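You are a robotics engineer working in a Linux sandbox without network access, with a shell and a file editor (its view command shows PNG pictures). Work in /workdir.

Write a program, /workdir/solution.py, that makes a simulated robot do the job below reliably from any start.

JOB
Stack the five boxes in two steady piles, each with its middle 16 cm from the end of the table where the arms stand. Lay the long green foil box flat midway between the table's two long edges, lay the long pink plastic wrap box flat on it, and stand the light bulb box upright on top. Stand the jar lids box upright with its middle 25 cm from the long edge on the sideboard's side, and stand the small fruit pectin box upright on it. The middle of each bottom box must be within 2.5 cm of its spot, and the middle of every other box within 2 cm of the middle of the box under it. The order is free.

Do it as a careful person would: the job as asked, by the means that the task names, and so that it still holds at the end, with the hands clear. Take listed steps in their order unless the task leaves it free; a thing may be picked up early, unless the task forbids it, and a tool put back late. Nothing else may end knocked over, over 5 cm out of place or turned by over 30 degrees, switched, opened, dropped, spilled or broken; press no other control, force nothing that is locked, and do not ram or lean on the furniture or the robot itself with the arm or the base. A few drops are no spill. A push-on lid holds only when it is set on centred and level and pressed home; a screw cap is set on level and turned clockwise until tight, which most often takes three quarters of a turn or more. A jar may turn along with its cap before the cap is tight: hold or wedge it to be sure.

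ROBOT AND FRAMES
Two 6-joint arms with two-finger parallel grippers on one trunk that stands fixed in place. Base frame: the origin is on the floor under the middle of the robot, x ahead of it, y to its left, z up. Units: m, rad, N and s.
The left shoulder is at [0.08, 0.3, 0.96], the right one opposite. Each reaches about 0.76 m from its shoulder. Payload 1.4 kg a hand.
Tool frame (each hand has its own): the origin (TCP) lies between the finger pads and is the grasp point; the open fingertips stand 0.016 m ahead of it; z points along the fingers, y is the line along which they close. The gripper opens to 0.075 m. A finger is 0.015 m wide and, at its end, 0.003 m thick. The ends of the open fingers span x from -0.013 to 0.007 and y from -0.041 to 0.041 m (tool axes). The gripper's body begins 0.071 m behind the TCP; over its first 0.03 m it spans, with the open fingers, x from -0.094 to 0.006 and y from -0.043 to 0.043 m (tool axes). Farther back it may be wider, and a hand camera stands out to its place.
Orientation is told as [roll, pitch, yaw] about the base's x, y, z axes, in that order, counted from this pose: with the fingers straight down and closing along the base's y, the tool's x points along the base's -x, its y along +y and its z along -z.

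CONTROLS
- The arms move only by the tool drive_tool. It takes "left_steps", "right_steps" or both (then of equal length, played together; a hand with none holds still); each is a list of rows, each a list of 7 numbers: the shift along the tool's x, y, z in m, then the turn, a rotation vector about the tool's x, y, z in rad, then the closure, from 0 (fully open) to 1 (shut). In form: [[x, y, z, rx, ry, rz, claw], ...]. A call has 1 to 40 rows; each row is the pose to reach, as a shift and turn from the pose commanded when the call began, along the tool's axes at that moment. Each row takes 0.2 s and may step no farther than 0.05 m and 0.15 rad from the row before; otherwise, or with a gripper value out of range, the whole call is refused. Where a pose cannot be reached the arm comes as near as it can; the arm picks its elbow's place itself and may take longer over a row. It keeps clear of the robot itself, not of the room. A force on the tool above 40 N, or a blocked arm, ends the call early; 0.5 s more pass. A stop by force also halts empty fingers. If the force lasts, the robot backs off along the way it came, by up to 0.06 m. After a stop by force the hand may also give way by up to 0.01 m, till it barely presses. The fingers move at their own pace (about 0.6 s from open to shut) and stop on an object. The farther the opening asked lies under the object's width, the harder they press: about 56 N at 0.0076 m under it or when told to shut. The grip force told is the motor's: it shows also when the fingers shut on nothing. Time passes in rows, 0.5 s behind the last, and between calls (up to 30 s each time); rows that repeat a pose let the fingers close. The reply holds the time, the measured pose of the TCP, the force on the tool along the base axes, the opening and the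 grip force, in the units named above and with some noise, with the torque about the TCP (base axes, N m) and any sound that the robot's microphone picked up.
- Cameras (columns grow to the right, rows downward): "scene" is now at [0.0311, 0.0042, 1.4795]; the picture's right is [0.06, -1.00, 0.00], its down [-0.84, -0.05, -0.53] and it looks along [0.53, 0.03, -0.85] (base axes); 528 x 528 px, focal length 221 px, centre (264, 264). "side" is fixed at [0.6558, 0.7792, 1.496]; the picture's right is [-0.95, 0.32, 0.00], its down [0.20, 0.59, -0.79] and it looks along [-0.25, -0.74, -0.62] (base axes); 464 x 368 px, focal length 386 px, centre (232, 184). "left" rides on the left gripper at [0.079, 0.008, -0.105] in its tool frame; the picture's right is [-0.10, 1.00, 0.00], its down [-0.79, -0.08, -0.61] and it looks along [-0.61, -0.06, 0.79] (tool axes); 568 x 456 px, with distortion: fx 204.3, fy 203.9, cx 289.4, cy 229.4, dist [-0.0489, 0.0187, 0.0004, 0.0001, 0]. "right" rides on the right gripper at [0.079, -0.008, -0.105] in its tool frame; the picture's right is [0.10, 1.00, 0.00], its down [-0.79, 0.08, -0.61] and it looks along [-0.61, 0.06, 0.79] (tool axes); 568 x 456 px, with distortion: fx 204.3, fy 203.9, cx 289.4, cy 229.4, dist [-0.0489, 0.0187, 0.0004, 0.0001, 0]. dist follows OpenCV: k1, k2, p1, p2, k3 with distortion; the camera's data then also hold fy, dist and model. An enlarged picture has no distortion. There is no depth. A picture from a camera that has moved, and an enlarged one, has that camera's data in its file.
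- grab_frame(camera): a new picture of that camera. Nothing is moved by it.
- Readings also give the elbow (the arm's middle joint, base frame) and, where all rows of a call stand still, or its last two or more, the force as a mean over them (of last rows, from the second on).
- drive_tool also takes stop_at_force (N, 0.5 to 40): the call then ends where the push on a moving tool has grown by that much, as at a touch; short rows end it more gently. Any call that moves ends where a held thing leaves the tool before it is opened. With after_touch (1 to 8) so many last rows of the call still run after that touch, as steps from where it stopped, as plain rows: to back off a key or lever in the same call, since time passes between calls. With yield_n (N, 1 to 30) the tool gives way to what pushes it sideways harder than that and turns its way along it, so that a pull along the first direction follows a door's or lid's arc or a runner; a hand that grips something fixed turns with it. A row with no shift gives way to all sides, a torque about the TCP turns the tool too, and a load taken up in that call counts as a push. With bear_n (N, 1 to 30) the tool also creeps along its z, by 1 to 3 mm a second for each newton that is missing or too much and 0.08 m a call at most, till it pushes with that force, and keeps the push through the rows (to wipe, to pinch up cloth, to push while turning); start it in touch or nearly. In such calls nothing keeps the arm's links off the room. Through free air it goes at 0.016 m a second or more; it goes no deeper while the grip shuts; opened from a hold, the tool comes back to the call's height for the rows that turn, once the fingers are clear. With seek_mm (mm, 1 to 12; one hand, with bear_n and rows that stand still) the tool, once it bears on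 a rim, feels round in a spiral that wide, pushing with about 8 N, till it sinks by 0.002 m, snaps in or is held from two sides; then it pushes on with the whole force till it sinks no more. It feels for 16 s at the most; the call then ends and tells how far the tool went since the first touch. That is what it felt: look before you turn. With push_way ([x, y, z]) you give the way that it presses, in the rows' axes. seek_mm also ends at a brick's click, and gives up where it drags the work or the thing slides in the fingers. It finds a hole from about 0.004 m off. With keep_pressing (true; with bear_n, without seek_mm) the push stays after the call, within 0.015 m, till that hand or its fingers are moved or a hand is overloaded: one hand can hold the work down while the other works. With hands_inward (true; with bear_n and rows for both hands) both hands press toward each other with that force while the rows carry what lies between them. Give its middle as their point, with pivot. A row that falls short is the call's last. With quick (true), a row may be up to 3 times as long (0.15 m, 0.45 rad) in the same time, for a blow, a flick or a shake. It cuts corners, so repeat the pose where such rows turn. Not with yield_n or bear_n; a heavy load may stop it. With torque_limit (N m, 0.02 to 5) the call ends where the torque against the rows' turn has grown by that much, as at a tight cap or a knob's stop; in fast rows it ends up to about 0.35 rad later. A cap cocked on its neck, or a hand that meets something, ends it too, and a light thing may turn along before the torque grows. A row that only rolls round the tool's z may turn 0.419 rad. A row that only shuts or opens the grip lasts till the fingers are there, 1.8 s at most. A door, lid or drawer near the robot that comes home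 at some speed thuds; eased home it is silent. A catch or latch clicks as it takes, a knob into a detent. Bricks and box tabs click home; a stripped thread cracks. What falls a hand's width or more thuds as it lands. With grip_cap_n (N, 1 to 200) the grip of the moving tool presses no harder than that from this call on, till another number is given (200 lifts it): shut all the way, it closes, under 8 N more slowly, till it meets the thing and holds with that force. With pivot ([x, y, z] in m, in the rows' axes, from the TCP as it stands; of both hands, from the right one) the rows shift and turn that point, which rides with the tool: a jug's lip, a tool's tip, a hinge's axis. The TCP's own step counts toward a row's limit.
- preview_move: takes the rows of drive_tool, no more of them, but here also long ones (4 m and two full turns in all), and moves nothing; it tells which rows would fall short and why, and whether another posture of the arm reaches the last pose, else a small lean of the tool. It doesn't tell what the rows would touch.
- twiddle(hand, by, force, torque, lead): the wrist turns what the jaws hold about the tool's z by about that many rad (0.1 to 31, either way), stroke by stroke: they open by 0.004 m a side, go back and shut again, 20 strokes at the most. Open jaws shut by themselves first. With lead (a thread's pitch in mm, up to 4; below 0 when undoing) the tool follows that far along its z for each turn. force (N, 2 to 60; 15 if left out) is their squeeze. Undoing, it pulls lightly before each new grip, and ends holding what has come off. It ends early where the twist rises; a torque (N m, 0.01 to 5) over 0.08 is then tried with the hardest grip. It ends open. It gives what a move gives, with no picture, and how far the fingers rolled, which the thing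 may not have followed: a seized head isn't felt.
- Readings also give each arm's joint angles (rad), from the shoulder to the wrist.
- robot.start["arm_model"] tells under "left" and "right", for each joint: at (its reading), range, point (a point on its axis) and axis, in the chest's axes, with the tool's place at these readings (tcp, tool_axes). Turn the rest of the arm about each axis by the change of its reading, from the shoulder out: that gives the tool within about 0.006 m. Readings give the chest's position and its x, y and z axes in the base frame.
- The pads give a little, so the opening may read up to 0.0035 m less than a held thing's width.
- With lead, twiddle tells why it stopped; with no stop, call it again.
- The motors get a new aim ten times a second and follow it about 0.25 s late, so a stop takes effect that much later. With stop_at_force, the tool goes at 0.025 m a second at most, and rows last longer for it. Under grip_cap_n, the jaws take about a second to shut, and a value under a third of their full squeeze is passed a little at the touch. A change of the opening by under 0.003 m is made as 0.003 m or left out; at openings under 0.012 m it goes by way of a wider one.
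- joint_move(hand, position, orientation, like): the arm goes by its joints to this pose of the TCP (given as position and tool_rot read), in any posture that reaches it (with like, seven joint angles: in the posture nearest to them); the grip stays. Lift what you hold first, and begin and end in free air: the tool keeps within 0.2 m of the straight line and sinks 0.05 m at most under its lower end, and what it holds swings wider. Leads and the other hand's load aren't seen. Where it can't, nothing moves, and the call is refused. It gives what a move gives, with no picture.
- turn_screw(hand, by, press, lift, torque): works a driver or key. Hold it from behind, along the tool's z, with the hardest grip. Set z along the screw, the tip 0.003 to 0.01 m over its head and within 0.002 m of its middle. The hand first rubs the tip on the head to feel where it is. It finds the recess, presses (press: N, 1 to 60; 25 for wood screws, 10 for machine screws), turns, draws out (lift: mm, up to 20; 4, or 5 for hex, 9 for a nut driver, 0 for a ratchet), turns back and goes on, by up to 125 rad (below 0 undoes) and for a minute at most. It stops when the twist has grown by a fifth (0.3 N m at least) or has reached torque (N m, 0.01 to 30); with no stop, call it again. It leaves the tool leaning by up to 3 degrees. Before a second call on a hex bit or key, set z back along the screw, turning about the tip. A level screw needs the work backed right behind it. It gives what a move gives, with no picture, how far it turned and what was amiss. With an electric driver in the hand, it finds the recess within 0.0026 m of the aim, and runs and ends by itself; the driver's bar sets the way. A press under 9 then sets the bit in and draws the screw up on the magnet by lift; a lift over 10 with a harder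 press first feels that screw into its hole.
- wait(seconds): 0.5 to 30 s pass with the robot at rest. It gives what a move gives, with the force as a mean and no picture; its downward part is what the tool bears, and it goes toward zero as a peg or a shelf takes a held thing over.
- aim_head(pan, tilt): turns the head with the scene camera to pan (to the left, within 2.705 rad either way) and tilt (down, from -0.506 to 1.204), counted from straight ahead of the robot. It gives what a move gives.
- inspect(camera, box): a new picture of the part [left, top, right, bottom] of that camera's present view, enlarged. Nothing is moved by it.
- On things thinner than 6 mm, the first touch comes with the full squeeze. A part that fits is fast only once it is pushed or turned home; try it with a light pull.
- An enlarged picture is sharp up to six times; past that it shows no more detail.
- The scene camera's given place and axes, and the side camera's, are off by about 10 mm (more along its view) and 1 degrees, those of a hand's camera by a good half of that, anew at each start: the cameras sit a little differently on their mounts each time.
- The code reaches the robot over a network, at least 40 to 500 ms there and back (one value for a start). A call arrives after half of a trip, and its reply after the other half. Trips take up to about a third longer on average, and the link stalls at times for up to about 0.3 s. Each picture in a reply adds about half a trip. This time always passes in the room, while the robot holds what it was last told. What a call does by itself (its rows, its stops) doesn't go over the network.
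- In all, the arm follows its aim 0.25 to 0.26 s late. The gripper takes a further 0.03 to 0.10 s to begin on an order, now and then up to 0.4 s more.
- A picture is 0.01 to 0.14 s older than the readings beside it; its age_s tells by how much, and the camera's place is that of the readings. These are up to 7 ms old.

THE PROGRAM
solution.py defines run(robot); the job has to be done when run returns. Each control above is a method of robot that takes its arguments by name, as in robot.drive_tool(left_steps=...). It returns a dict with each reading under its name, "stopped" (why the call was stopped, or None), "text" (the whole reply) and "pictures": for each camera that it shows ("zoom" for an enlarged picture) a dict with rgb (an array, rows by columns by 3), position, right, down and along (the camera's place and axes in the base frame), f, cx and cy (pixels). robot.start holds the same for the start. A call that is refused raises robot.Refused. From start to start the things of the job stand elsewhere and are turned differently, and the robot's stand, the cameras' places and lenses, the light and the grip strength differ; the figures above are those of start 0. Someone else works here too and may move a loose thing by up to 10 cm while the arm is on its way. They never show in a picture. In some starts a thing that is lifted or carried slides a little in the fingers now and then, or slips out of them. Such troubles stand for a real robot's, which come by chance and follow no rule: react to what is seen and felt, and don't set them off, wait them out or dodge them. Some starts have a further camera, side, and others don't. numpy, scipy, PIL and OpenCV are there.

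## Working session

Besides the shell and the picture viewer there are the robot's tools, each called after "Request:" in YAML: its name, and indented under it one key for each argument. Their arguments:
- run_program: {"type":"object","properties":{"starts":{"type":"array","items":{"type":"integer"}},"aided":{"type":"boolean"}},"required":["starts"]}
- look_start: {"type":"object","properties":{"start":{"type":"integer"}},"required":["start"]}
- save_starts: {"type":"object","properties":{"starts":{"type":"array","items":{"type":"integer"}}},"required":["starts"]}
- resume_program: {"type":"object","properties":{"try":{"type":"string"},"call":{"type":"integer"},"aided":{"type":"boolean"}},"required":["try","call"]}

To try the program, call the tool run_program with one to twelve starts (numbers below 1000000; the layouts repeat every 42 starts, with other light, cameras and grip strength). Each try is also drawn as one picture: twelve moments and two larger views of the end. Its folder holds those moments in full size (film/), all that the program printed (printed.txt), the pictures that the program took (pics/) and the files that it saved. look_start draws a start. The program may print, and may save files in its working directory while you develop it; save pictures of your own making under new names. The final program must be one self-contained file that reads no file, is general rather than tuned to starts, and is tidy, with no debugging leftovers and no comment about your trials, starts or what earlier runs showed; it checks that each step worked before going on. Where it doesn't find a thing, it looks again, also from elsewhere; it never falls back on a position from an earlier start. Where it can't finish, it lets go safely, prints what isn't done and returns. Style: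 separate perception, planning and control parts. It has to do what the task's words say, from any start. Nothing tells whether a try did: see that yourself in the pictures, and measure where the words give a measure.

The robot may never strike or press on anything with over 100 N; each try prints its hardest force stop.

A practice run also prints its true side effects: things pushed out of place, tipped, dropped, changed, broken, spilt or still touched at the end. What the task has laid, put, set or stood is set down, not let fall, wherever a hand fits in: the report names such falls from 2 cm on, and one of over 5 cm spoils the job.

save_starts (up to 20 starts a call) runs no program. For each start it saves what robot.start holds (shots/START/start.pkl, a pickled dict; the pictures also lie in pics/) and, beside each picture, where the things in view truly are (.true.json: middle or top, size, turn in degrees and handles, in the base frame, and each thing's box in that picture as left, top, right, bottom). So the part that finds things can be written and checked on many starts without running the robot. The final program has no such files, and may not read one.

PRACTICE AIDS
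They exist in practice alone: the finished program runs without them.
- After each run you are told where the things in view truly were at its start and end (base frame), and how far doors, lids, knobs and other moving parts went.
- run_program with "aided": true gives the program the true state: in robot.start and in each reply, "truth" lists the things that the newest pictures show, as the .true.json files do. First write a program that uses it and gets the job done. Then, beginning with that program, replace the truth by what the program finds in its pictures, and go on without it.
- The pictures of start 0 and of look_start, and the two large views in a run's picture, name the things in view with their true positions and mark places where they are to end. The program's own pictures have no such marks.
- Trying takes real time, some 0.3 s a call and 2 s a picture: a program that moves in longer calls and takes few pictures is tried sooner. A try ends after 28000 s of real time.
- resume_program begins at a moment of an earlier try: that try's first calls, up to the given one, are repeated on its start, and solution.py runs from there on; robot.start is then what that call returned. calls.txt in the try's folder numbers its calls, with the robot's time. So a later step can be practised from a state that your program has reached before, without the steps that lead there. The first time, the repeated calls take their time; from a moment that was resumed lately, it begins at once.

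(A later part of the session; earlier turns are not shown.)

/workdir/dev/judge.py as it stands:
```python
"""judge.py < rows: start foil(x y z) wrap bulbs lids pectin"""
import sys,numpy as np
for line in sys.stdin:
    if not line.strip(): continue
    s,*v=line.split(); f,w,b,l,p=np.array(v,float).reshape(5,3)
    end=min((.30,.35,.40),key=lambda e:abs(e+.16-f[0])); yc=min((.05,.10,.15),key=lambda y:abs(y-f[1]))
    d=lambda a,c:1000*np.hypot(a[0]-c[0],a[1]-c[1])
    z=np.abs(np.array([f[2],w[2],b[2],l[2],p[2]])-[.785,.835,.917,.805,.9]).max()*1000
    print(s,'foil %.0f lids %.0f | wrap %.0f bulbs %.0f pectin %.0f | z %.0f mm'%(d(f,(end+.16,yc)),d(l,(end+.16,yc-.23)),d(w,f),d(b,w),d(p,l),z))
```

View /workdir/runs/036_start110/film.png

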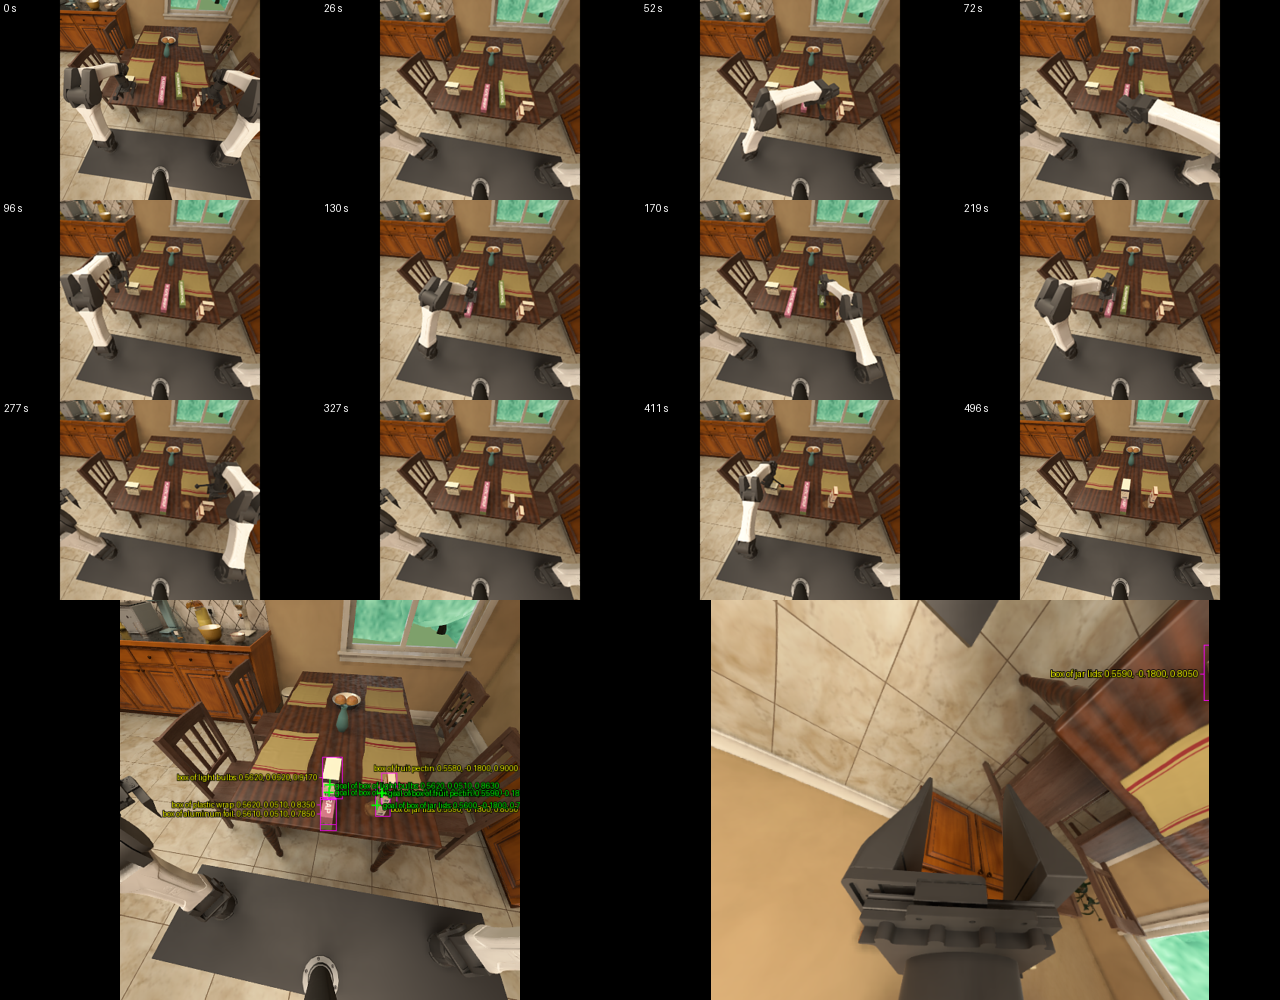

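View /workdir/runs/036_start120/film.png

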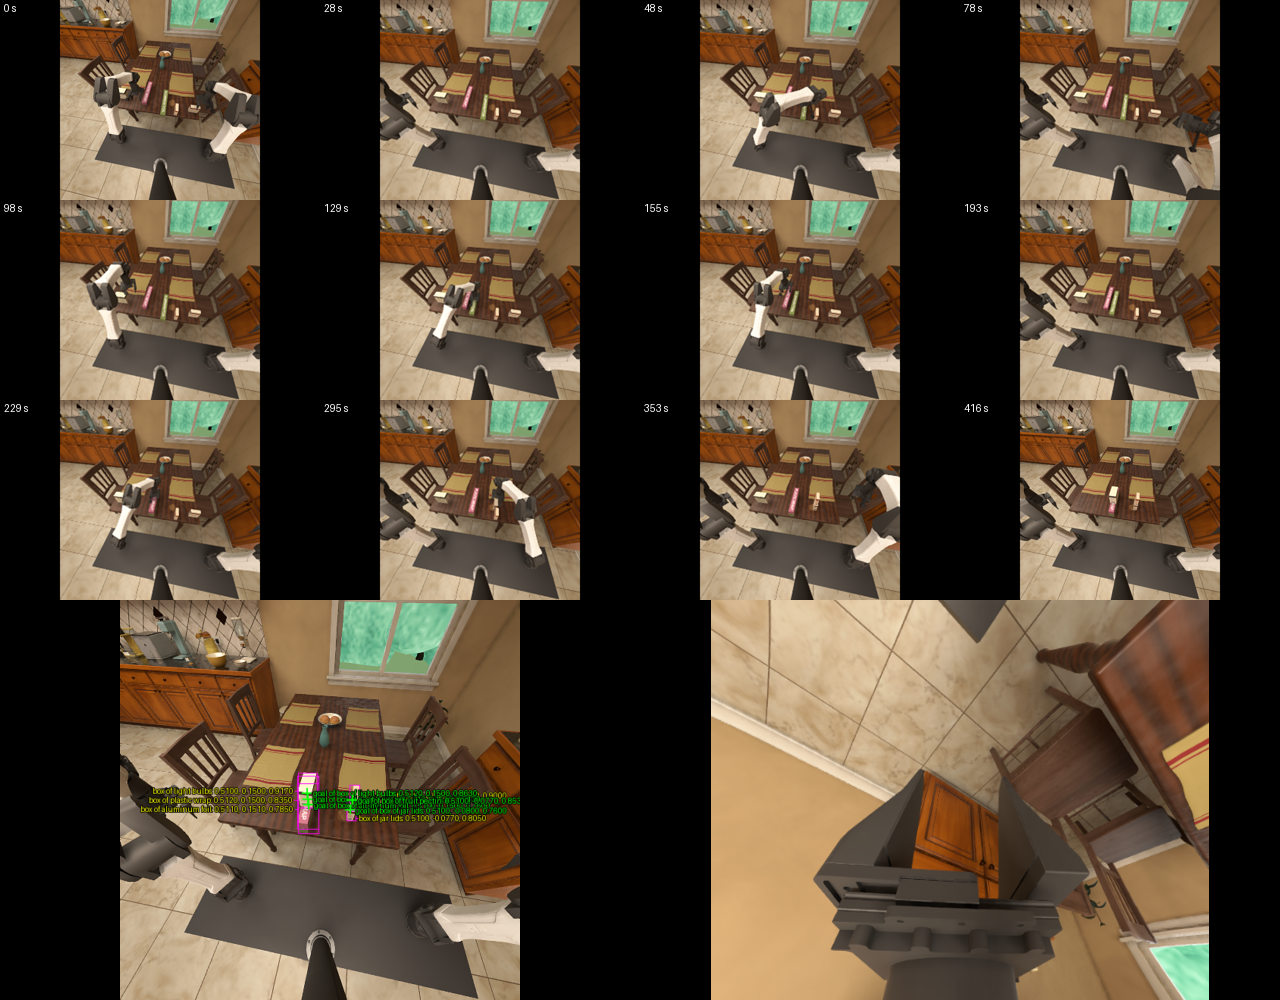

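Request:
run_program:
  starts: [122,123,124,125,126,127,128,129,130,131]
  aided: false

```text
start 122: the program ran to its end; ended at 400 s after 229 calls; force stops 0; side effects: none; picture: runs/037_start122/film.png
truly, at the start (base frame, m): box of aluminum foil middle [0.631, -0.038, 0.787], turned 86.0 degrees; box of plastic wrap middle [0.654, 0.178, 0.785], turned 90.0 degrees; box of light bulbs middle [0.441, 0.441, 0.817], turned 90.0 degrees; box of jar lids middle [0.435, -0.25, 0.805], turned 90.0 degrees; box of fruit pectin middle [0.389, -0.088, 0.81], turned -180.0 degrees; woven placemat middle [0.817, -0.199, 0.762], its own corners [[1.034, -0.352, 0.763], [1.03, -0.052, 0.763], [0.612, -0.05, 0.762], [0.611, -0.35, 0.763]], 100% lying open
truly, at the end (base frame, m): box of aluminum foil middle [0.511, 0.1, 0.785], turned 90.0 degrees; box of plastic wrap middle [0.511, 0.1, 0.835], turned 90.0 degrees; box of light bulbs middle [0.508, 0.101, 0.917], turned 0.0 degrees; box of jar lids middle [0.509, -0.13, 0.805], turned 0.0 degrees; box of fruit pectin middle [0.507, -0.13, 0.9], turned -180.0 degrees
Both piles stand.

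start 123: the program ran to its end; ended at 660 s after 372 calls; force stops 0; side effects: none; picture: runs/037_start123/film.png
truly, at the start (base frame, m): box of aluminum foil middle [0.579, -0.044, 0.788], turned 87.0 degrees; box of plastic wrap middle [0.555, 0.159, 0.785], turned 90.0 degrees; box of light bulbs middle [0.443, 0.384, 0.817], turned 90.0 degrees; box of jar lids middle [0.449, -0.268, 0.805], turned 90.0 degrees; box of fruit pectin middle [0.332, -0.15, 0.81], turned -180.0 degrees; woven placemat middle [0.768, -0.198, 0.762], its own corners [[0.984, -0.352, 0.763], [0.981, -0.052, 0.763], [0.564, -0.048, 0.761], [0.561, -0.348, 0.763]], 100% lying open; woven placemat middle [0.769, 0.4, 0.762], its own corners [[0.984, 0.242, 0.762], [0.987, 0.542, 0.762], [0.564, 0.551, 0.762], [0.561, 0.251, 0.764]], 100% lying open
truly, at the end (base frame, m): box of aluminum foil middle [0.46, 0.099, 0.785], turned 90.0 degrees; box of plastic wrap middle [0.46, 0.099, 0.835], turned 90.0 degrees; box of light bulbs middle [0.459, 0.099, 0.917], turned 1.0 degrees; box of jar lids middle [0.459, -0.13, 0.805], turned 0.0 degrees; box of fruit pectin middle [0.459, -0.131, 0.9], turned -180.0 degrees
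Planning anew: the wrap box has been moved.
Planning anew: the wrap box slipped out of the fingers.
Planning anew: the pectin box has slid too far in the fingers.
Planning anew: the bulbs box has slid too far in the fingers.
Both piles stand.

start 124: the program ran to its end; ended at 511 s after 274 calls; force stops 0; side effects: none; picture: runs/037_start124/film.png
truly, at the start (base frame, m): box of aluminum foil middle [0.526, -0.02, 0.785], turned 90.0 degrees; dining table top [1.2, 0.1, 0.76], turned 90.0 degrees; box of plastic wrap middle [0.592, 0.182, 0.785], turned 90.0 degrees; box of light bulbs middle [0.547, 0.475, 0.817], turned 90.0 degrees; box of jar lids middle [0.578, -0.198, 0.805], turned 90.0 degrees; box of fruit pectin middle [0.416, -0.303, 0.81], turned 180.0 degrees; woven placemat middle [0.819, -0.2, 0.762], its own corners [[1.034, -0.358, 0.763], [1.037, -0.057, 0.763], [0.614, -0.049, 0.762], [0.611, -0.349, 0.763]], 100% lying open
truly, at the end (base frame, m): box of aluminum foil middle [0.51, 0.099, 0.785], turned 90.0 degrees; box of plastic wrap middle [0.511, 0.097, 0.835], turned 90.0 degrees; box of light bulbs middle [0.516, 0.094, 0.917], turned 0.0 degrees; box of jar lids middle [0.509, -0.129, 0.805], turned 0.0 degrees; box of fruit pectin middle [0.507, -0.129, 0.9], turned 180.0 degrees
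Planning anew: the wrap box has been moved.
Both piles stand.

start 125: the program ran to its end; ended at 621 s after 301 calls; force stops 0; side effects: none; picture: runs/037_start125/film.png
truly, at the start (base frame, m): box of aluminum foil middle [0.519, -0.025, 0.785], turned 90.0 degrees; box of plastic wrap middle [0.612, 0.099, 0.785], turned 90.0 degrees; box of light bulbs middle [0.583, 0.455, 0.817], turned 90.0 degrees; box of jar lids middle [0.541, -0.193, 0.805], turned 90.0 degrees; box of fruit pectin middle [0.43, -0.29, 0.81], turned 180.0 degrees
truly, at the end (base frame, m): box of aluminum foil middle [0.56, 0.1, 0.785], turned 90.0 degrees; box of plastic wrap middle [0.562, 0.1, 0.835], turned 90.0 degrees; box of light bulbs middle [0.561, 0.099, 0.917], turned 0.0 degrees; box of jar lids middle [0.561, -0.128, 0.805], turned 0.0 degrees; box of fruit pectin middle [0.561, -0.128, 0.9], turned -180.0 degrees
Both piles stand.

start 126: the program ran to its end; ended at 413 s after 240 calls; force stops 0; side effects: none; picture: runs/037_start126/film.png
truly, at the start (base frame, m): box of aluminum foil middle [0.558, -0.115, 0.787], turned 90.0 degrees; box of plastic wrap middle [0.628, 0.208, 0.785], turned 90.0 degrees; box of light bulbs middle [0.514, 0.392, 0.817], turned 90.0 degrees; box of jar lids middle [0.483, -0.262, 0.805], turned 90.0 degrees; box of fruit pectin middle [0.554, -0.229, 0.81], turned 180.0 degrees
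truly, at the end (base frame, m): box of aluminum foil middle [0.567, 0.098, 0.785], turned 90.0 degrees; box of plastic wrap middle [0.567, 0.098, 0.835], turned 90.0 degrees; box of light bulbs middle [0.566, 0.097, 0.917], turned 0.0 degrees; box of jar lids middle [0.561, -0.126, 0.805], turned 0.0 degrees; box of fruit pectin middle [0.561, -0.125, 0.9], turned -179.0 degrees
Both piles stand.

start 127: the program ran to its end; ended at 409 s after 241 calls; force stops 0; side effects: none; picture: runs/037_start127/film.png
truly, at the start (base frame, m): box of aluminum foil middle [0.495, -0.021, 0.785], turned 91.0 degrees; box of plastic wrap middle [0.507, 0.175, 0.785], turned 90.0 degrees; box of light bulbs middle [0.489, 0.409, 0.817], turned 90.0 degrees; box of jar lids middle [0.559, -0.187, 0.805], turned 90.0 degrees; box of fruit pectin middle [0.439, -0.218, 0.81], turned 180.0 degrees; woven placemat middle [0.819, -0.2, 0.762], its own corners [[1.034, -0.358, 0.763], [1.037, -0.057, 0.763], [0.615, -0.049, 0.762], [0.611, -0.349, 0.763]], 100% lying open
truly, at the end (base frame, m): box of aluminum foil middle [0.509, 0.1, 0.785], turned 90.0 degrees; box of plastic wrap middle [0.509, 0.1, 0.835], turned 90.0 degrees; box of light bulbs middle [0.507, 0.099, 0.917], turned 0.0 degrees; box of jar lids middle [0.51, -0.128, 0.805], turned 0.0 degrees; box of fruit pectin middle [0.51, -0.127, 0.9], turned -179.0 degrees
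Planning anew: the bulbs box has been moved.
Both piles stand.

start 128: the program ran to its end; ended at 483 s after 267 calls; force stops 0; side effects: none; picture: runs/037_start128/film.png
truly, at the start (base frame, m): box of aluminum foil middle [0.636, 0.025, 0.785], turned 90.0 degrees; box of plastic wrap middle [0.587, 0.129, 0.785], turned 90.0 degrees; box of light bulbs middle [0.531, 0.341, 0.817], turned 90.0 degrees; box of jar lids middle [0.577, -0.202, 0.805], turned 90.0 degrees; box of fruit pectin middle [0.403, -0.258, 0.81], turned 180.0 degrees
truly, at the end (base frame, m): box of aluminum foil middle [0.513, 0.099, 0.785], turned 90.0 degrees; box of plastic wrap middle [0.513, 0.099, 0.835], turned 90.0 degrees; box of light bulbs middle [0.51, 0.098, 0.917], turned 0.0 degrees; box of jar lids middle [0.51, -0.13, 0.805], turned 0.0 degrees; box of fruit pectin middle [0.509, -0.129, 0.9], turned -180.0 degrees
Both piles stand.

start 129: the program ran to its end; ended at 595 s after 318 calls; force stops 0; side effects: none; picture: runs/037_start129/film.png
truly, at the start (base frame, m): box of aluminum foil middle [0.615, -0.102, 0.788], turned 88.0 degrees; box of plastic wrap middle [0.516, 0.111, 0.785], turned 90.0 degrees; box of light bulbs middle [0.452, 0.333, 0.817], turned 90.0 degrees; box of jar lids middle [0.526, -0.264, 0.805], turned 90.0 degrees; box of fruit pectin middle [0.393, -0.14, 0.81], turned 180.0 degrees
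truly, at the end (base frame, m): box of aluminum foil middle [0.508, 0.099, 0.785], turned 90.0 degrees; box of plastic wrap middle [0.509, 0.099, 0.835], turned 90.0 degrees; box of light bulbs middle [0.507, 0.097, 0.917], turned 0.0 degrees; box of jar lids middle [0.51, -0.131, 0.805], turned 0.0 degrees; box of fruit pectin middle [0.509, -0.131, 0.9], turned -180.0 degrees
Planning anew: the bulbs box has been moved.
Planning anew: the bulbs box has slid too far in the fingers.
Both piles stand.

start 130: the program ran to its end; ended at 469 s after 280 calls; force stops 0; side effects: none; picture: runs/037_start130/film.png
truly, at the start (base frame, m): box of aluminum foil middle [0.672, 0.08, 0.785], turned 90.0 degrees; dining table top [1.25, 0.15, 0.76], turned 90.0 degrees; box of plastic wrap middle [0.668, 0.216, 0.785], turned 90.0 degrees; box of light bulbs middle [0.525, 0.524, 0.817], turned 90.0 degrees; box of jar lids middle [0.555, -0.2, 0.805], turned 90.0 degrees; box of fruit pectin middle [0.445, -0.205, 0.81], turned 180.0 degrees
truly, at the end (base frame, m): box of aluminum foil middle [0.563, 0.149, 0.785], turned 90.0 degrees; box of plastic wrap middle [0.563, 0.149, 0.835], turned 90.0 degrees; box of light bulbs middle [0.561, 0.148, 0.917], turned 0.0 degrees; box of jar lids middle [0.56, -0.079, 0.805], turned 0.0 degrees; box of fruit pectin middle [0.56, -0.078, 0.9], turned -179.0 degrees
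Planning anew: the wrap box has been moved.
Both piles stand.

start 131: the program ran to its end; ended at 414 s after 229 calls; force stops 0; side effects: none; picture: runs/037_start131/film.png
truly, at the start (base frame, m): box of aluminum foil middle [0.563, -0.099, 0.787], turned 91.0 degrees; box of plastic wrap middle [0.582, 0.137, 0.785], turned 90.0 degrees; box of light bulbs middle [0.509, 0.346, 0.817], turned 90.0 degrees; box of jar lids middle [0.618, -0.355, 0.805], turned 90.0 degrees; box of fruit pectin middle [0.467, -0.298, 0.81], turned 180.0 degrees
truly, at the end (base frame, m): box of aluminum foil middle [0.559, 0.051, 0.785], turned 90.0 degrees; box of plastic wrap middle [0.559, 0.051, 0.835], turned 90.0 degrees; box of light bulbs middle [0.559, 0.051, 0.917], turned -1.0 degrees; box of jar lids middle [0.563, -0.175, 0.805], turned -179.0 degrees; box of fruit pectin middle [0.564, -0.174, 0.9], turned -179.0 degrees
Both piles stand.
```

Request:
run_program:
  starts: [132,133,134,135,136,137,138,139,140,141]
  aided: false

```text
start 132: the program ran to its end; ended at 443 s after 276 calls; force stops 0; side effects: none; picture: runs/038_start132/film.png
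truly, at the start (base frame, m): box of aluminum foil middle [0.547, 0.008, 0.785], turned 90.0 degrees; box of plastic wrap middle [0.554, 0.166, 0.785], turned 90.0 degrees; box of light bulbs middle [0.419, 0.441, 0.817], turned 90.0 degrees; box of jar lids middle [0.44, -0.307, 0.805], turned 90.0 degrees; box of fruit pectin middle [0.504, -0.207, 0.81], turned 180.0 degrees
truly, at the end (base frame, m): box of aluminum foil middle [0.507, 0.099, 0.785], turned 89.0 degrees; box of plastic wrap middle [0.508, 0.1, 0.835], turned 90.0 degrees; box of light bulbs middle [0.506, 0.1, 0.917], turned 0.0 degrees; box of jar lids middle [0.509, -0.132, 0.805], turned 0.0 degrees; box of fruit pectin middle [0.504, -0.133, 0.9], turned -179.0 degrees
Planning anew: the foil box has slid too far in the fingers.
Planning anew: the foil box slipped out of the fingers.
Both piles stand.

start 133: the program ran to its end; ended at 492 s after 281 calls; force stops 0; side effects: none; picture: runs/038_start133/film.png
truly, at the start (base frame, m): box of aluminum foil middle [0.639, 0.007, 0.787], turned 94.0 degrees; box of plastic wrap middle [0.569, 0.127, 0.785], turned 90.0 degrees; box of light bulbs middle [0.499, 0.409, 0.817], turned 90.0 degrees; box of jar lids middle [0.517, -0.248, 0.805], turned 90.0 degrees; box of fruit pectin middle [0.446, -0.078, 0.81], turned 180.0 degrees
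truly, at the end (base frame, m): box of aluminum foil middle [0.56, 0.15, 0.785], turned 90.0 degrees; box of plastic wrap middle [0.56, 0.15, 0.835], turned 90.0 degrees; box of light bulbs middle [0.559, 0.149, 0.917], turned -1.0 degrees; box of jar lids middle [0.562, -0.079, 0.805], turned 0.0 degrees; box of fruit pectin middle [0.564, -0.079, 0.9], turned -180.0 degrees
Planning anew: the bulbs box has been moved.
Both piles stand.

start 134: the program ran to its end; ended at 440 s after 261 calls; force stops 0; side effects: none; picture: runs/038_start134/film.png
truly, at the start (base frame, m): box of aluminum foil middle [0.583, -0.104, 0.788], turned 90.0 degrees; box of plastic wrap middle [0.609, 0.14, 0.785], turned 90.0 degrees; box of light bulbs middle [0.429, 0.422, 0.817], turned 90.0 degrees; box of jar lids middle [0.45, -0.248, 0.805], turned 90.0 degrees; box of fruit pectin middle [0.38, -0.174, 0.81], turned 180.0 degrees
truly, at the end (base frame, m): box of aluminum foil middle [0.512, 0.101, 0.785], turned 90.0 degrees; box of plastic wrap middle [0.513, 0.101, 0.835], turned 90.0 degrees; box of light bulbs middle [0.512, 0.1, 0.917], turned 0.0 degrees; box of jar lids middle [0.51, -0.13, 0.805], turned 180.0 degrees; box of fruit pectin middle [0.509, -0.128, 0.9], turned -180.0 degrees
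Both piles stand.

start 135: the program ran to its end; ended at 508 s after 300 calls; force stops 0; side effects: none; picture: runs/038_start135/film.png
truly, at the start (base frame, m): box of aluminum foil middle [0.528, 0.037, 0.785], turned 90.0 degrees; box of plastic wrap middle [0.634, 0.152, 0.785], turned 90.0 degrees; box of light bulbs middle [0.613, 0.536, 0.817], turned 90.0 degrees; box of jar lids middle [0.607, -0.254, 0.805], turned 90.0 degrees; box of fruit pectin middle [0.473, -0.191, 0.81], turned 180.0 degrees
truly, at the end (base frame, m): box of aluminum foil middle [0.559, 0.15, 0.785], turned 90.0 degrees; box of plastic wrap middle [0.56, 0.15, 0.835], turned 90.0 degrees; box of light bulbs middle [0.558, 0.15, 0.917], turned 0.0 degrees; box of jar lids middle [0.561, -0.079, 0.805], turned -1.0 degrees; box of fruit pectin middle [0.56, -0.079, 0.9], turned 180.0 degrees
Both piles stand.

start 136: the program ran to its end; ended at 560 s after 260 calls; force stops 0; side effects: none; picture: runs/038_start136/film.png
truly, at the start (base frame, m): box of aluminum foil middle [0.568, -0.005, 0.785], turned 90.0 degrees; box of plastic wrap middle [0.537, 0.117, 0.785], turned 90.0 degrees; box of light bulbs middle [0.422, 0.361, 0.817], turned 90.0 degrees; box of jar lids middle [0.479, -0.222, 0.805], turned 90.0 degrees; box of fruit pectin middle [0.38, -0.148, 0.81], turned 180.0 degrees
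truly, at the end (base frame, m): box of aluminum foil middle [0.51, 0.1, 0.785], turned 90.0 degrees; box of plastic wrap middle [0.511, 0.1, 0.835], turned 90.0 degrees; box of light bulbs middle [0.51, 0.1, 0.917], turned 0.0 degrees; box of jar lids middle [0.512, -0.128, 0.805], turned 1.0 degrees; box of fruit pectin middle [0.512, -0.126, 0.9], turned -179.0 degrees
Both piles stand.

start 137: the program ran to its end; ended at 378 s after 232 calls; force stops 0; side effects: none; picture: runs/038_start137/film.png
truly, at the start (base frame, m): box of aluminum foil middle [0.626, 0.086, 0.785], turned 90.0 degrees; dining table top [1.2, 0.15, 0.76], turned 90.0 degrees; box of plastic wrap middle [0.648, 0.247, 0.785], turned 90.0 degrees; box of light bulbs middle [0.41, 0.481, 0.817], turned 90.0 degrees; box of jar lids middle [0.463, -0.267, 0.805], turned 90.0 degrees; box of fruit pectin middle [0.459, -0.152, 0.81], turned 180.0 degrees
truly, at the end (base frame, m): box of aluminum foil middle [0.51, 0.15, 0.785], turned 90.0 degrees; box of plastic wrap middle [0.511, 0.149, 0.835], turned 90.0 degrees; box of light bulbs middle [0.51, 0.149, 0.917], turned 0.0 degrees; box of jar lids middle [0.508, -0.08, 0.805], turned 0.0 degrees; box of fruit pectin middle [0.508, -0.079, 0.9], turned -179.0 degrees
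Both piles stand.

start 138: the program ran to its end; ended at 415 s after 244 calls; force stops 0; side effects: none; picture: runs/038_start138/film.png
truly, at the start (base frame, m): box of aluminum foil middle [0.559, 0.062, 0.785], turned 90.0 degrees; box of plastic wrap middle [0.411, 0.212, 0.785], turned 90.0 degrees; box of light bulbs middle [0.468, 0.371, 0.817], turned 90.0 degrees; box of jar lids middle [0.525, -0.263, 0.805], turned 90.0 degrees; box of fruit pectin middle [0.367, -0.263, 0.81], turned 180.0 degrees; woven placemat middle [0.769, -0.2, 0.762], its own corners [[0.984, -0.358, 0.763], [0.987, -0.057, 0.763], [0.564, -0.049, 0.762], [0.561, -0.349, 0.763]], 100% lying open; woven placemat middle [0.769, 0.4, 0.762], its own corners [[0.984, 0.242, 0.762], [0.987, 0.542, 0.762], [0.564, 0.551, 0.762], [0.561, 0.251, 0.764]], 100% lying open
truly, at the end (base frame, m): box of aluminum foil middle [0.46, 0.1, 0.785], turned 90.0 degrees; box of plastic wrap middle [0.461, 0.099, 0.835], turned 90.0 degrees; box of light bulbs middle [0.461, 0.099, 0.917], turned 180.0 degrees; box of jar lids middle [0.459, -0.13, 0.805], turned 0.0 degrees; box of fruit pectin middle [0.458, -0.13, 0.9], turned -180.0 degrees
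Planning anew: the foil box has been moved.
Both piles stand.

start 139: the program ran to its end; ended at 475 s after 258 calls; force stops 0; side effects: none; picture: runs/038_start139/film.png
truly, at the start (base frame, m): box of aluminum foil middle [0.527, 0.049, 0.785], turned 90.0 degrees; box of plastic wrap middle [0.57, 0.119, 0.785], turned 90.0 degrees; box of light bulbs middle [0.447, 0.399, 0.817], turned 90.0 degrees; box of jar lids middle [0.515, -0.258, 0.805], turned 90.0 degrees; box of fruit pectin middle [0.349, -0.167, 0.81], turned 180.0 degrees
truly, at the end (base frame, m): box of aluminum foil middle [0.46, 0.051, 0.785], turned 90.0 degrees; box of plastic wrap middle [0.46, 0.051, 0.835], turned 90.0 degrees; box of light bulbs middle [0.458, 0.051, 0.917], turned 180.0 degrees; box of jar lids middle [0.459, -0.18, 0.805], turned 0.0 degrees; box of fruit pectin middle [0.457, -0.179, 0.9], turned -180.0 degrees
Both piles stand.

start 140: the program ran to its end; ended at 401 s after 228 calls; force stops 0; side effects: none; picture: runs/038_start140/film.png
truly, at the start (base frame, m): box of aluminum foil middle [0.583, 0.006, 0.785], turned 90.0 degrees; box of plastic wrap middle [0.536, 0.207, 0.785], turned 90.0 degrees; box of light bulbs middle [0.467, 0.422, 0.817], turned 90.0 degrees; box of jar lids middle [0.496, -0.232, 0.805], turned 90.0 degrees; box of fruit pectin middle [0.419, -0.302, 0.81], turned 180.0 degrees
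truly, at the end (base frame, m): box of aluminum foil middle [0.51, 0.099, 0.785], turned 90.0 degrees; box of plastic wrap middle [0.512, 0.098, 0.835], turned 90.0 degrees; box of light bulbs middle [0.51, 0.097, 0.917], turned -1.0 degrees; box of jar lids middle [0.51, -0.129, 0.805], turned 0.0 degrees; box of fruit pectin middle [0.51, -0.129, 0.9], turned -179.0 degrees
Both piles stand.

start 141: the program ran to its end; ended at 481 s after 268 calls; force stops 0; side effects: none; picture: runs/038_start141/film.png
truly, at the start (base frame, m): box of aluminum foil middle [0.46, -0.032, 0.786], turned 91.0 degrees; dining table top [1.2, 0.1, 0.76], turned 90.0 degrees; box of plastic wrap middle [0.482, 0.164, 0.785], turned 90.0 degrees; box of light bulbs middle [0.417, 0.414, 0.817], turned 90.0 degrees; box of jar lids middle [0.532, -0.304, 0.805], turned 90.0 degrees; box of fruit pectin middle [0.449, -0.28, 0.81], turned 180.0 degrees
truly, at the end (base frame, m): box of aluminum foil middle [0.51, 0.099, 0.785], turned 90.0 degrees; box of plastic wrap middle [0.511, 0.099, 0.835], turned 90.0 degrees; box of light bulbs middle [0.511, 0.098, 0.917], turned 0.0 degrees; box of jar lids middle [0.512, -0.131, 0.805], turned -180.0 degrees; box of fruit pectin middle [0.513, -0.13, 0.9], turned -180.0 degrees
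Both piles stand.
```

Request:
run_program:
  starts: [142,143,144,145,146,147,148,149,150,151]
  aided: false

```text
start 142: the program ran to its end; ended at 669 s after 334 calls; force stops 0; side effects: none; picture: runs/039_start142/film.png
truly, at the start (base frame, m): box of aluminum foil middle [0.522, -0.009, 0.785], turned 90.0 degrees; box of plastic wrap middle [0.467, 0.087, 0.785], turned 90.0 degrees; box of light bulbs middle [0.422, 0.453, 0.817], turned 90.0 degrees; box of jar lids middle [0.564, -0.283, 0.805], turned 90.0 degrees; box of fruit pectin middle [0.417, -0.288, 0.81], turned 180.0 degrees
truly, at the end (base frame, m): box of aluminum foil middle [0.51, 0.1, 0.785], turned 90.0 degrees; box of plastic wrap middle [0.51, 0.1, 0.835], turned 90.0 degrees; box of light bulbs middle [0.509, 0.098, 0.917], turned 1.0 degrees; box of jar lids middle [0.509, -0.13, 0.805], turned -180.0 degrees; box of fruit pectin middle [0.509, -0.129, 0.9], turned -179.0 degrees
Planning anew: the foil box has slid too far in the fingers.
Planning anew: the bulbs box has slid too far in the fingers.
Both piles stand.

start 143: the program ran to its end; ended at 477 s after 298 calls; force stops 0; side effects: none; picture: runs/039_start143/film.png
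truly, at the start (base frame, m): box of aluminum foil middle [0.524, -0.078, 0.787], turned 90.0 degrees; box of plastic wrap middle [0.591, 0.094, 0.785], turned 90.0 degrees; box of light bulbs middle [0.557, 0.365, 0.817], turned 90.0 degrees; box of jar lids middle [0.53, -0.32, 0.805], turned 90.0 degrees; box of fruit pectin middle [0.446, -0.231, 0.81], turned 180.0 degrees
truly, at the end (base frame, m): box of aluminum foil middle [0.56, 0.099, 0.785], turned 90.0 degrees; box of plastic wrap middle [0.562, 0.102, 0.835], turned 90.0 degrees; box of light bulbs middle [0.562, 0.102, 0.917], turned 1.0 degrees; box of jar lids middle [0.561, -0.128, 0.805], turned 0.0 degrees; box of fruit pectin middle [0.559, -0.126, 0.9], turned -179.0 degrees
Planning anew: the wrap box has been moved.
Both piles stand.

start 144: the program ran to its end; ended at 458 s after 286 calls; force stops 0; side effects: none; picture: runs/039_start144/film.png
truly, at the start (base frame, m): box of aluminum foil middle [0.485, 0.017, 0.787], turned 92.0 degrees; box of plastic wrap middle [0.53, 0.199, 0.785], turned 90.0 degrees; box of light bulbs middle [0.4, 0.454, 0.817], turned 90.0 degrees; box of jar lids middle [0.454, -0.173, 0.805], turned 90.0 degrees; box of fruit pectin middle [0.366, -0.191, 0.81], turned 180.0 degrees; woven placemat middle [0.769, -0.15, 0.762], its own corners [[0.984, -0.308, 0.763], [0.987, -0.007, 0.763], [0.564, 0.001, 0.762], [0.561, -0.299, 0.763]], 100% lying open; woven placemat middle [0.769, 0.45, 0.762], its own corners [[0.984, 0.292, 0.762], [0.987, 0.592, 0.762], [0.564, 0.601, 0.762], [0.561, 0.301, 0.764]], 100% lying open
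truly, at the end (base frame, m): box of aluminum foil middle [0.46, 0.15, 0.785], turned 90.0 degrees; box of plastic wrap middle [0.461, 0.149, 0.835], turned 90.0 degrees; box of light bulbs middle [0.461, 0.148, 0.917], turned 0.0 degrees; box of jar lids middle [0.459, -0.081, 0.805], turned 0.0 degrees; box of fruit pectin middle [0.457, -0.081, 0.9], turned -179.0 degrees
Planning anew: the bulbs box has slid too far in the fingers.
Both piles stand.

start 145: the program ran to its end; ended at 479 s after 274 calls; force stops 0; side effects: none; picture: runs/039_start145/film.png
truly, at the start (base frame, m): box of aluminum foil middle [0.434, -0.073, 0.786], turned 90.0 degrees; box of plastic wrap middle [0.511, 0.106, 0.785], turned 90.0 degrees; box of light bulbs middle [0.489, 0.488, 0.817], turned 90.0 degrees; box of jar lids middle [0.451, -0.286, 0.805], turned 90.0 degrees; box of fruit pectin middle [0.349, -0.3, 0.81], turned 180.0 degrees
truly, at the end (base frame, m): box of aluminum foil middle [0.46, 0.1, 0.785], turned 90.0 degrees; box of plastic wrap middle [0.459, 0.099, 0.835], turned 90.0 degrees; box of light bulbs middle [0.458, 0.099, 0.917], turned 0.0 degrees; box of jar lids middle [0.459, -0.13, 0.805], turned 0.0 degrees; box of fruit pectin middle [0.458, -0.129, 0.9], turned -179.0 degrees
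Both piles stand.

start 146: the program ran to its end; ended at 464 s after 264 calls; force stops 0; side effects: none; picture: runs/039_start146/film.png
truly, at the start (base frame, m): box of aluminum foil middle [0.586, 0.001, 0.785], turned 90.0 degrees; box of plastic wrap middle [0.589, 0.124, 0.785], turned 90.0 degrees; box of light bulbs middle [0.491, 0.474, 0.817], turned 90.0 degrees; box of jar lids middle [0.558, -0.273, 0.805], turned 90.0 degrees; box of fruit pectin middle [0.385, -0.266, 0.81], turned 180.0 degrees
truly, at the end (base frame, m): box of aluminum foil middle [0.511, 0.1, 0.785], turned 90.0 degrees; box of plastic wrap middle [0.512, 0.099, 0.835], turned 90.0 degrees; box of light bulbs middle [0.511, 0.098, 0.917], turned 0.0 degrees; box of jar lids middle [0.508, -0.131, 0.805], turned 0.0 degrees; box of fruit pectin middle [0.507, -0.13, 0.9], turned -180.0 degrees
Both piles stand.

start 147: the program ran to its end; ended at 601 s after 332 calls; force stops 0; side effects: none; picture: runs/039_start147/film.png
truly, at the start (base frame, m): box of aluminum foil middle [0.642, -0.116, 0.788], turned 91.0 degrees; box of plastic wrap middle [0.582, 0.16, 0.785], turned 90.0 degrees; box of light bulbs middle [0.617, 0.365, 0.817], turned 90.0 degrees; box of jar lids middle [0.58, -0.311, 0.805], turned 90.0 degrees; box of fruit pectin middle [0.493, -0.242, 0.81], turned 180.0 degrees
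truly, at the end (base frame, m): box of aluminum foil middle [0.562, 0.101, 0.785], turned 90.0 degrees; box of plastic wrap middle [0.564, 0.099, 0.835], turned 91.0 degrees; box of light bulbs middle [0.565, 0.098, 0.917], turned 1.0 degrees; box of jar lids middle [0.56, -0.131, 0.805], turned 0.0 degrees; box of fruit pectin middle [0.56, -0.131, 0.9], turned -180.0 degrees
Planning anew: the bulbs box has slid too far in the fingers.
Both piles stand.

start 148: the program ran to its end; ended at 548 s after 320 calls; force stops 0; side effects: none; picture: runs/039_start148/film.png
truly, at the start (base frame, m): box of aluminum foil middle [0.552, 0.019, 0.787], turned 92.0 degrees; dining table top [1.25, 0.15, 0.76], turned 90.0 degrees; box of plastic wrap middle [0.633, 0.164, 0.785], turned 90.0 degrees; box of light bulbs middle [0.604, 0.501, 0.817], turned 90.0 degrees; box of jar lids middle [0.463, -0.269, 0.805], turned 90.0 degrees; box of fruit pectin middle [0.494, -0.182, 0.81], turned 180.0 degrees
truly, at the end (base frame, m): box of aluminum foil middle [0.56, 0.149, 0.785], turned 90.0 degrees; box of plastic wrap middle [0.561, 0.149, 0.835], turned 90.0 degrees; box of light bulbs middle [0.56, 0.147, 0.917], turned 0.0 degrees; box of jar lids middle [0.559, -0.08, 0.805], turned 0.0 degrees; box of fruit pectin middle [0.559, -0.079, 0.9], turned -179.0 degrees
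Planning anew: the left hand has no way to where it should go.
Both piles stand.

start 149: the program ran to its end; ended at 459 s after 286 calls; force stops 0; side effects: none; picture: runs/039_start149/film.png
truly, at the start (base frame, m): box of aluminum foil middle [0.506, -0.034, 0.787], turned 94.0 degrees; dining table top [1.15, 0.1, 0.76], turned 90.0 degrees; box of plastic wrap middle [0.573, 0.189, 0.785], turned 90.0 degrees; box of light bulbs middle [0.457, 0.441, 0.817], turned 90.0 degrees; box of jar lids middle [0.496, -0.213, 0.805], turned 90.0 degrees; box of fruit pectin middle [0.33, -0.265, 0.81], turned 180.0 degrees; woven placemat middle [0.769, -0.2, 0.762], its own corners [[0.984, -0.358, 0.763], [0.987, -0.057, 0.763], [0.565, -0.049, 0.762], [0.561, -0.349, 0.763]], 100% lying open; woven placemat middle [0.769, 0.4, 0.762], its own corners [[0.984, 0.242, 0.762], [0.987, 0.542, 0.762], [0.564, 0.551, 0.762], [0.561, 0.251, 0.764]], 100% lying open
truly, at the end (base frame, m): box of aluminum foil middle [0.461, 0.1, 0.785], turned 90.0 degrees; box of plastic wrap middle [0.462, 0.1, 0.835], turned 90.0 degrees; box of light bulbs middle [0.462, 0.099, 0.917], turned 0.0 degrees; box of jar lids middle [0.459, -0.129, 0.805], turned -180.0 degrees; box of fruit pectin middle [0.455, -0.129, 0.9], turned -180.0 degrees
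Planning anew: the lids box has slid too far in the fingers.
Planning anew: the pectin box has slid too far in the fingers.
Both piles stand.

start 150: the program ran to its end; ended at 485 s after 303 calls; force stops 0; side effects: none; picture: runs/039_start150/film.png
truly, at the start (base frame, m): box of aluminum foil middle [0.633, -0.084, 0.788], turned 88.0 degrees; dining table top [1.25, 0.1, 0.76], turned 90.0 degrees; box of plastic wrap middle [0.517, 0.151, 0.785], turned 90.0 degrees; box of light bulbs middle [0.62, 0.419, 0.817], turned 90.0 degrees; box of jar lids middle [0.593, -0.274, 0.805], turned 90.0 degrees; box of fruit pectin middle [0.455, -0.213, 0.81], turned 180.0 degrees
truly, at the end (base frame, m): box of aluminum foil middle [0.561, 0.102, 0.785], turned 90.0 degrees; box of plastic wrap middle [0.56, 0.102, 0.835], turned 90.0 degrees; box of light bulbs middle [0.559, 0.101, 0.917], turned 0.0 degrees; box of jar lids middle [0.562, -0.128, 0.805], turned 0.0 degrees; box of fruit pectin middle [0.562, -0.127, 0.9], turned -180.0 degrees
Both piles stand.

start 151: the program ran to its end; ended at 370 s after 227 calls; force stops 0; side effects: none; picture: runs/039_start151/film.png
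truly, at the start (base frame, m): box of aluminum foil middle [0.545, -0.105, 0.787], turned 92.0 degrees; box of plastic wrap middle [0.69, 0.13, 0.785], turned 90.0 degrees; box of light bulbs middle [0.473, 0.387, 0.817], turned 90.0 degrees; box of jar lids middle [0.484, -0.359, 0.805], turned 90.0 degrees; box of fruit pectin middle [0.442, -0.256, 0.81], turned 180.0 degrees
truly, at the end (base frame, m): box of aluminum foil middle [0.564, 0.052, 0.785], turned 90.0 degrees; box of plastic wrap middle [0.565, 0.053, 0.835], turned 90.0 degrees; box of light bulbs middle [0.564, 0.053, 0.917], turned 0.0 degrees; box of jar lids middle [0.557, -0.18, 0.805], turned 0.0 degrees; box of fruit pectin middle [0.556, -0.18, 0.9], turned -179.0 degrees
Both piles stand.
```

```bash
cd /workdir; python3 dev/judge.py <<'E'
122 .511 .1 .785 .511 .1 .835 .508 .101 .917 .509 -.13 .805 .507 -.13 .9
123 .46 .099 .785 .46 .099 .835 .459 .099 .917 .459 -.13 .805 .459 -.131 .9
124 .51 .099 .785 .511 .097 .835 .516 .094 .917 .509 -.129 .805 .507 -.129 .9
125 .56 .1 .785 .562 .1 .835 .561 .099 .917 .561 -.128 .805 .561 -.128 .9
126 .567 .098 .785 .567 .098 .835 .566 .097 .917 .561 -.126 .805 .561 -.125 .9
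127 .509 .1 .785 .509 .1 .835 .507 .099 .917 .51 -.128 .805 .51 -.127 .9
128 .513 .099 .785 .513 .099 .835 .51 .098 .917 .51 -.13 .805 .509 -.129 .9
129 .508 .099 .785 .509 .099 .835 .507 .097 .917 .51 -.131 .805 .509 -.131 .9
130 .563 .149 .785 .563 .149 .835 .561 .148 .917 .56 -.079 .805 .56 -.078 .9
131 .559 .051 .785 .559 .051 .835 .559 .051 .917 .563 -.175 .805 .564 -.174 .9
132 .507 .099 .785 .508 .1 .835 .506 .1 .917 .509 -.132 .805 .504 -.133 .9
133 .56 .15 .785 .56 .15 .835 .559 .149 .917 .562 -.079 .805 .564 -.079 .9
134 .512 .101 .785 .513 .101 .835 .512 .1 .917 .51 -.13 .805 .509 -.128 .9
135 .559 .15 .785 .56 .15 .835 .558 .15 .917 .561 -.079 .805 .56 -.079 .9
136 .51 .1 .785 .511 .1 .835 .51 .1 .917 .512 -.128 .805 .512 -.126 .9
137 .51 .15 .785 .511 .149 .835 .51 .149 .917 .508 -.08 .805 .508 -.079 .9
138 .46 .1 .785 .461 .099 .835 .461 .099 .917 .459 -.13 .805 .458 -.13 .9
139 .46 .051 .785 .46 .051 .835 .458 .051 .917 .459 -.18 .805 .457 -.179 .9
140 .51 .099 .785 .512 .098 .835 .51 .097 .917 .51 -.129 .805 .51 -.129 .9
141 .51 .099 .785 .511 .099 .835 .511 .098 .917 .512 -.131 .805 .513 -.13 .9
142 .51 .1 .785 .51 .1 .835 .509 .098 .917 .509 -.13 .805 .509 -.129 .9
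143 .56 .099 .785 .562 .102 .835 .562 .102 .917 .561 -.128 .805 .559 -.126 .9
144 .46 .15 .785 .461 .149 .835 .461 .148 .917 .459 -.081 .805 .457 -.081 .9
145 .46 .1 .785 .459 .099 .835 .458 .099 .917 .459 -.13 .805 .458 -.129 .9
146 .511 .1 .785 .512 .099 .835 .511 .098 .917 .508 -.131 .805 .507 -.13 .9
147 .562 .101 .785 .564 .099 .835 .565 .098 .917 .56 -.131 .805 .56 -.131 .9
148 .56 .149 .785 .561 .149 .835 .56 .147 .917 .559 -.08 .805 .559 -.079 .9
149 .461 .1 .785 .462 .1 .835 .462 .099 .917 .459 -.129 .805 .455 -.129 .9
150 .561 .102 .785 .56 .102 .835 .559 .101 .917 .562 -.128 .805 .562 -.127 .9
151 .564 .052 .785 .565 .053 .835 .564 .053 .917 .557 -.18 .805 .556 -.18 .9
E
for k in 'slipped out' 'slid too far' 'has been moved' 'no way' 'Both piles'; do echo "$k: $(grep -l "$k" runs/03[6-9]_*/printed.txt | wc -l) tries: $(grep -l "$k" runs/03[6-9]_*/printed.txt | sed 's/.*start//;s/\/.*//' | tr '\n' ' ')"; done
md5sum solution.py runs/039_start151/solution.py runs/036_start110/solution.py; cp solution.py dev/final_ea49596b.py
grep -n -i -E 'truth|pickle|imwrite|[^._a-z]open\(|debug|trial|earlier run|start [0-9]' solution.py; grep -n 'print(' solution.py
```

```text
122 foil 1 lids 1 | wrap 0 bulbs 3 pectin 2 | z 0 mm
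123 foil 1 lids 1 | wrap 0 bulbs 1 pectin 1 | z 0 mm
124 foil 1 lids 1 | wrap 2 bulbs 6 pectin 2 | z 0 mm
125 foil 0 lids 2 | wrap 2 bulbs 1 pectin 0 | z 0 mm
126 foil 7 lids 4 | wrap 0 bulbs 1 pectin 1 | z 0 mm
127 foil 1 lids 2 | wrap 0 bulbs 2 pectin 1 | z 0 mm
128 foil 3 lids 0 | wrap 0 bulbs 3 pectin 1 | z 0 mm
129 foil 2 lids 1 | wrap 1 bulbs 3 pectin 1 | z 0 mm
130 foil 3 lids 1 | wrap 0 bulbs 2 pectin 1 | z 0 mm
131 foil 1 lids 6 | wrap 0 bulbs 0 pectin 1 | z 0 mm
132 foil 3 lids 2 | wrap 1 bulbs 2 pectin 5 | z 0 mm
133 foil 0 lids 2 | wrap 0 bulbs 1 pectin 2 | z 0 mm
134 foil 2 lids 0 | wrap 1 bulbs 1 pectin 2 | z 0 mm
135 foil 1 lids 1 | wrap 1 bulbs 2 pectin 1 | z 0 mm
136 foil 0 lids 3 | wrap 1 bulbs 1 pectin 2 | z 0 mm
137 foil 0 lids 2 | wrap 1 bulbs 1 pectin 1 | z 0 mm
138 foil 0 lids 1 | wrap 1 bulbs 0 pectin 1 | z 0 mm
139 foil 1 lids 1 | wrap 0 bulbs 2 pectin 2 | z 0 mm
140 foil 1 lids 1 | wrap 2 bulbs 2 pectin 0 | z 0 mm
141 foil 1 lids 2 | wrap 1 bulbs 1 pectin 1 | z 0 mm
142 foil 0 lids 1 | wrap 0 bulbs 2 pectin 1 | z 0 mm
143 foil 1 lids 2 | wrap 4 bulbs 0 pectin 3 | z 0 mm
144 foil 0 lids 1 | wrap 1 bulbs 1 pectin 2 | z 0 mm
145 foil 0 lids 1 | wrap 1 bulbs 1 pectin 1 | z 0 mm
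146 foil 1 lids 2 | wrap 1 bulbs 1 pectin 1 | z 0 mm
147 foil 2 lids 1 | wrap 3 bulbs 1 pectin 0 | z 0 mm
148 foil 1 lids 1 | wrap 1 bulbs 2 pectin 1 | z 0 mm
149 foil 1 lids 1 | wrap 1 bulbs 1 pectin 4 | z 0 mm
150 foil 2 lids 3 | wrap 1 bulbs 1 pectin 1 | z 0 mm
151 foil 4 lids 3 | wrap 1 bulbs 1 pectin 1 | z 0 mm
slipped out: 4 tries: 110 120 123 132 
slid too far: 9 tries: 114 116 123 129 132 142 144 147 149 
has been moved: 9 tries: 118 123 124 127 129 130 133 138 143 
no way: 1 tries: 148 
Both piles: 42 tries: 110 111 112 113 114 115 116 117 118 119 120 121 122 123 124 125 126 127 128 129 130 131 132 133 134 135 136 137 138 139 140 141 142 143 144 145 146 147 148 149 150 151 
ea49596b88518d483f4960d4650ffdc5  solution.py
ea49596b88518d483f4960d4650ffdc5  runs/039_start151/solution.py
ea49596b88518d483f4960d4650ffdc5  runs/036_start110/solution.py
1838:    def open(self, opening):
2193:            print(f'Planning anew: {trouble}.')
2227:        print(f'Giving up: {trouble}.')
2230:    print(f'Not in place: {", ".join(undone)}.' if undone else 'Both piles stand.')
```

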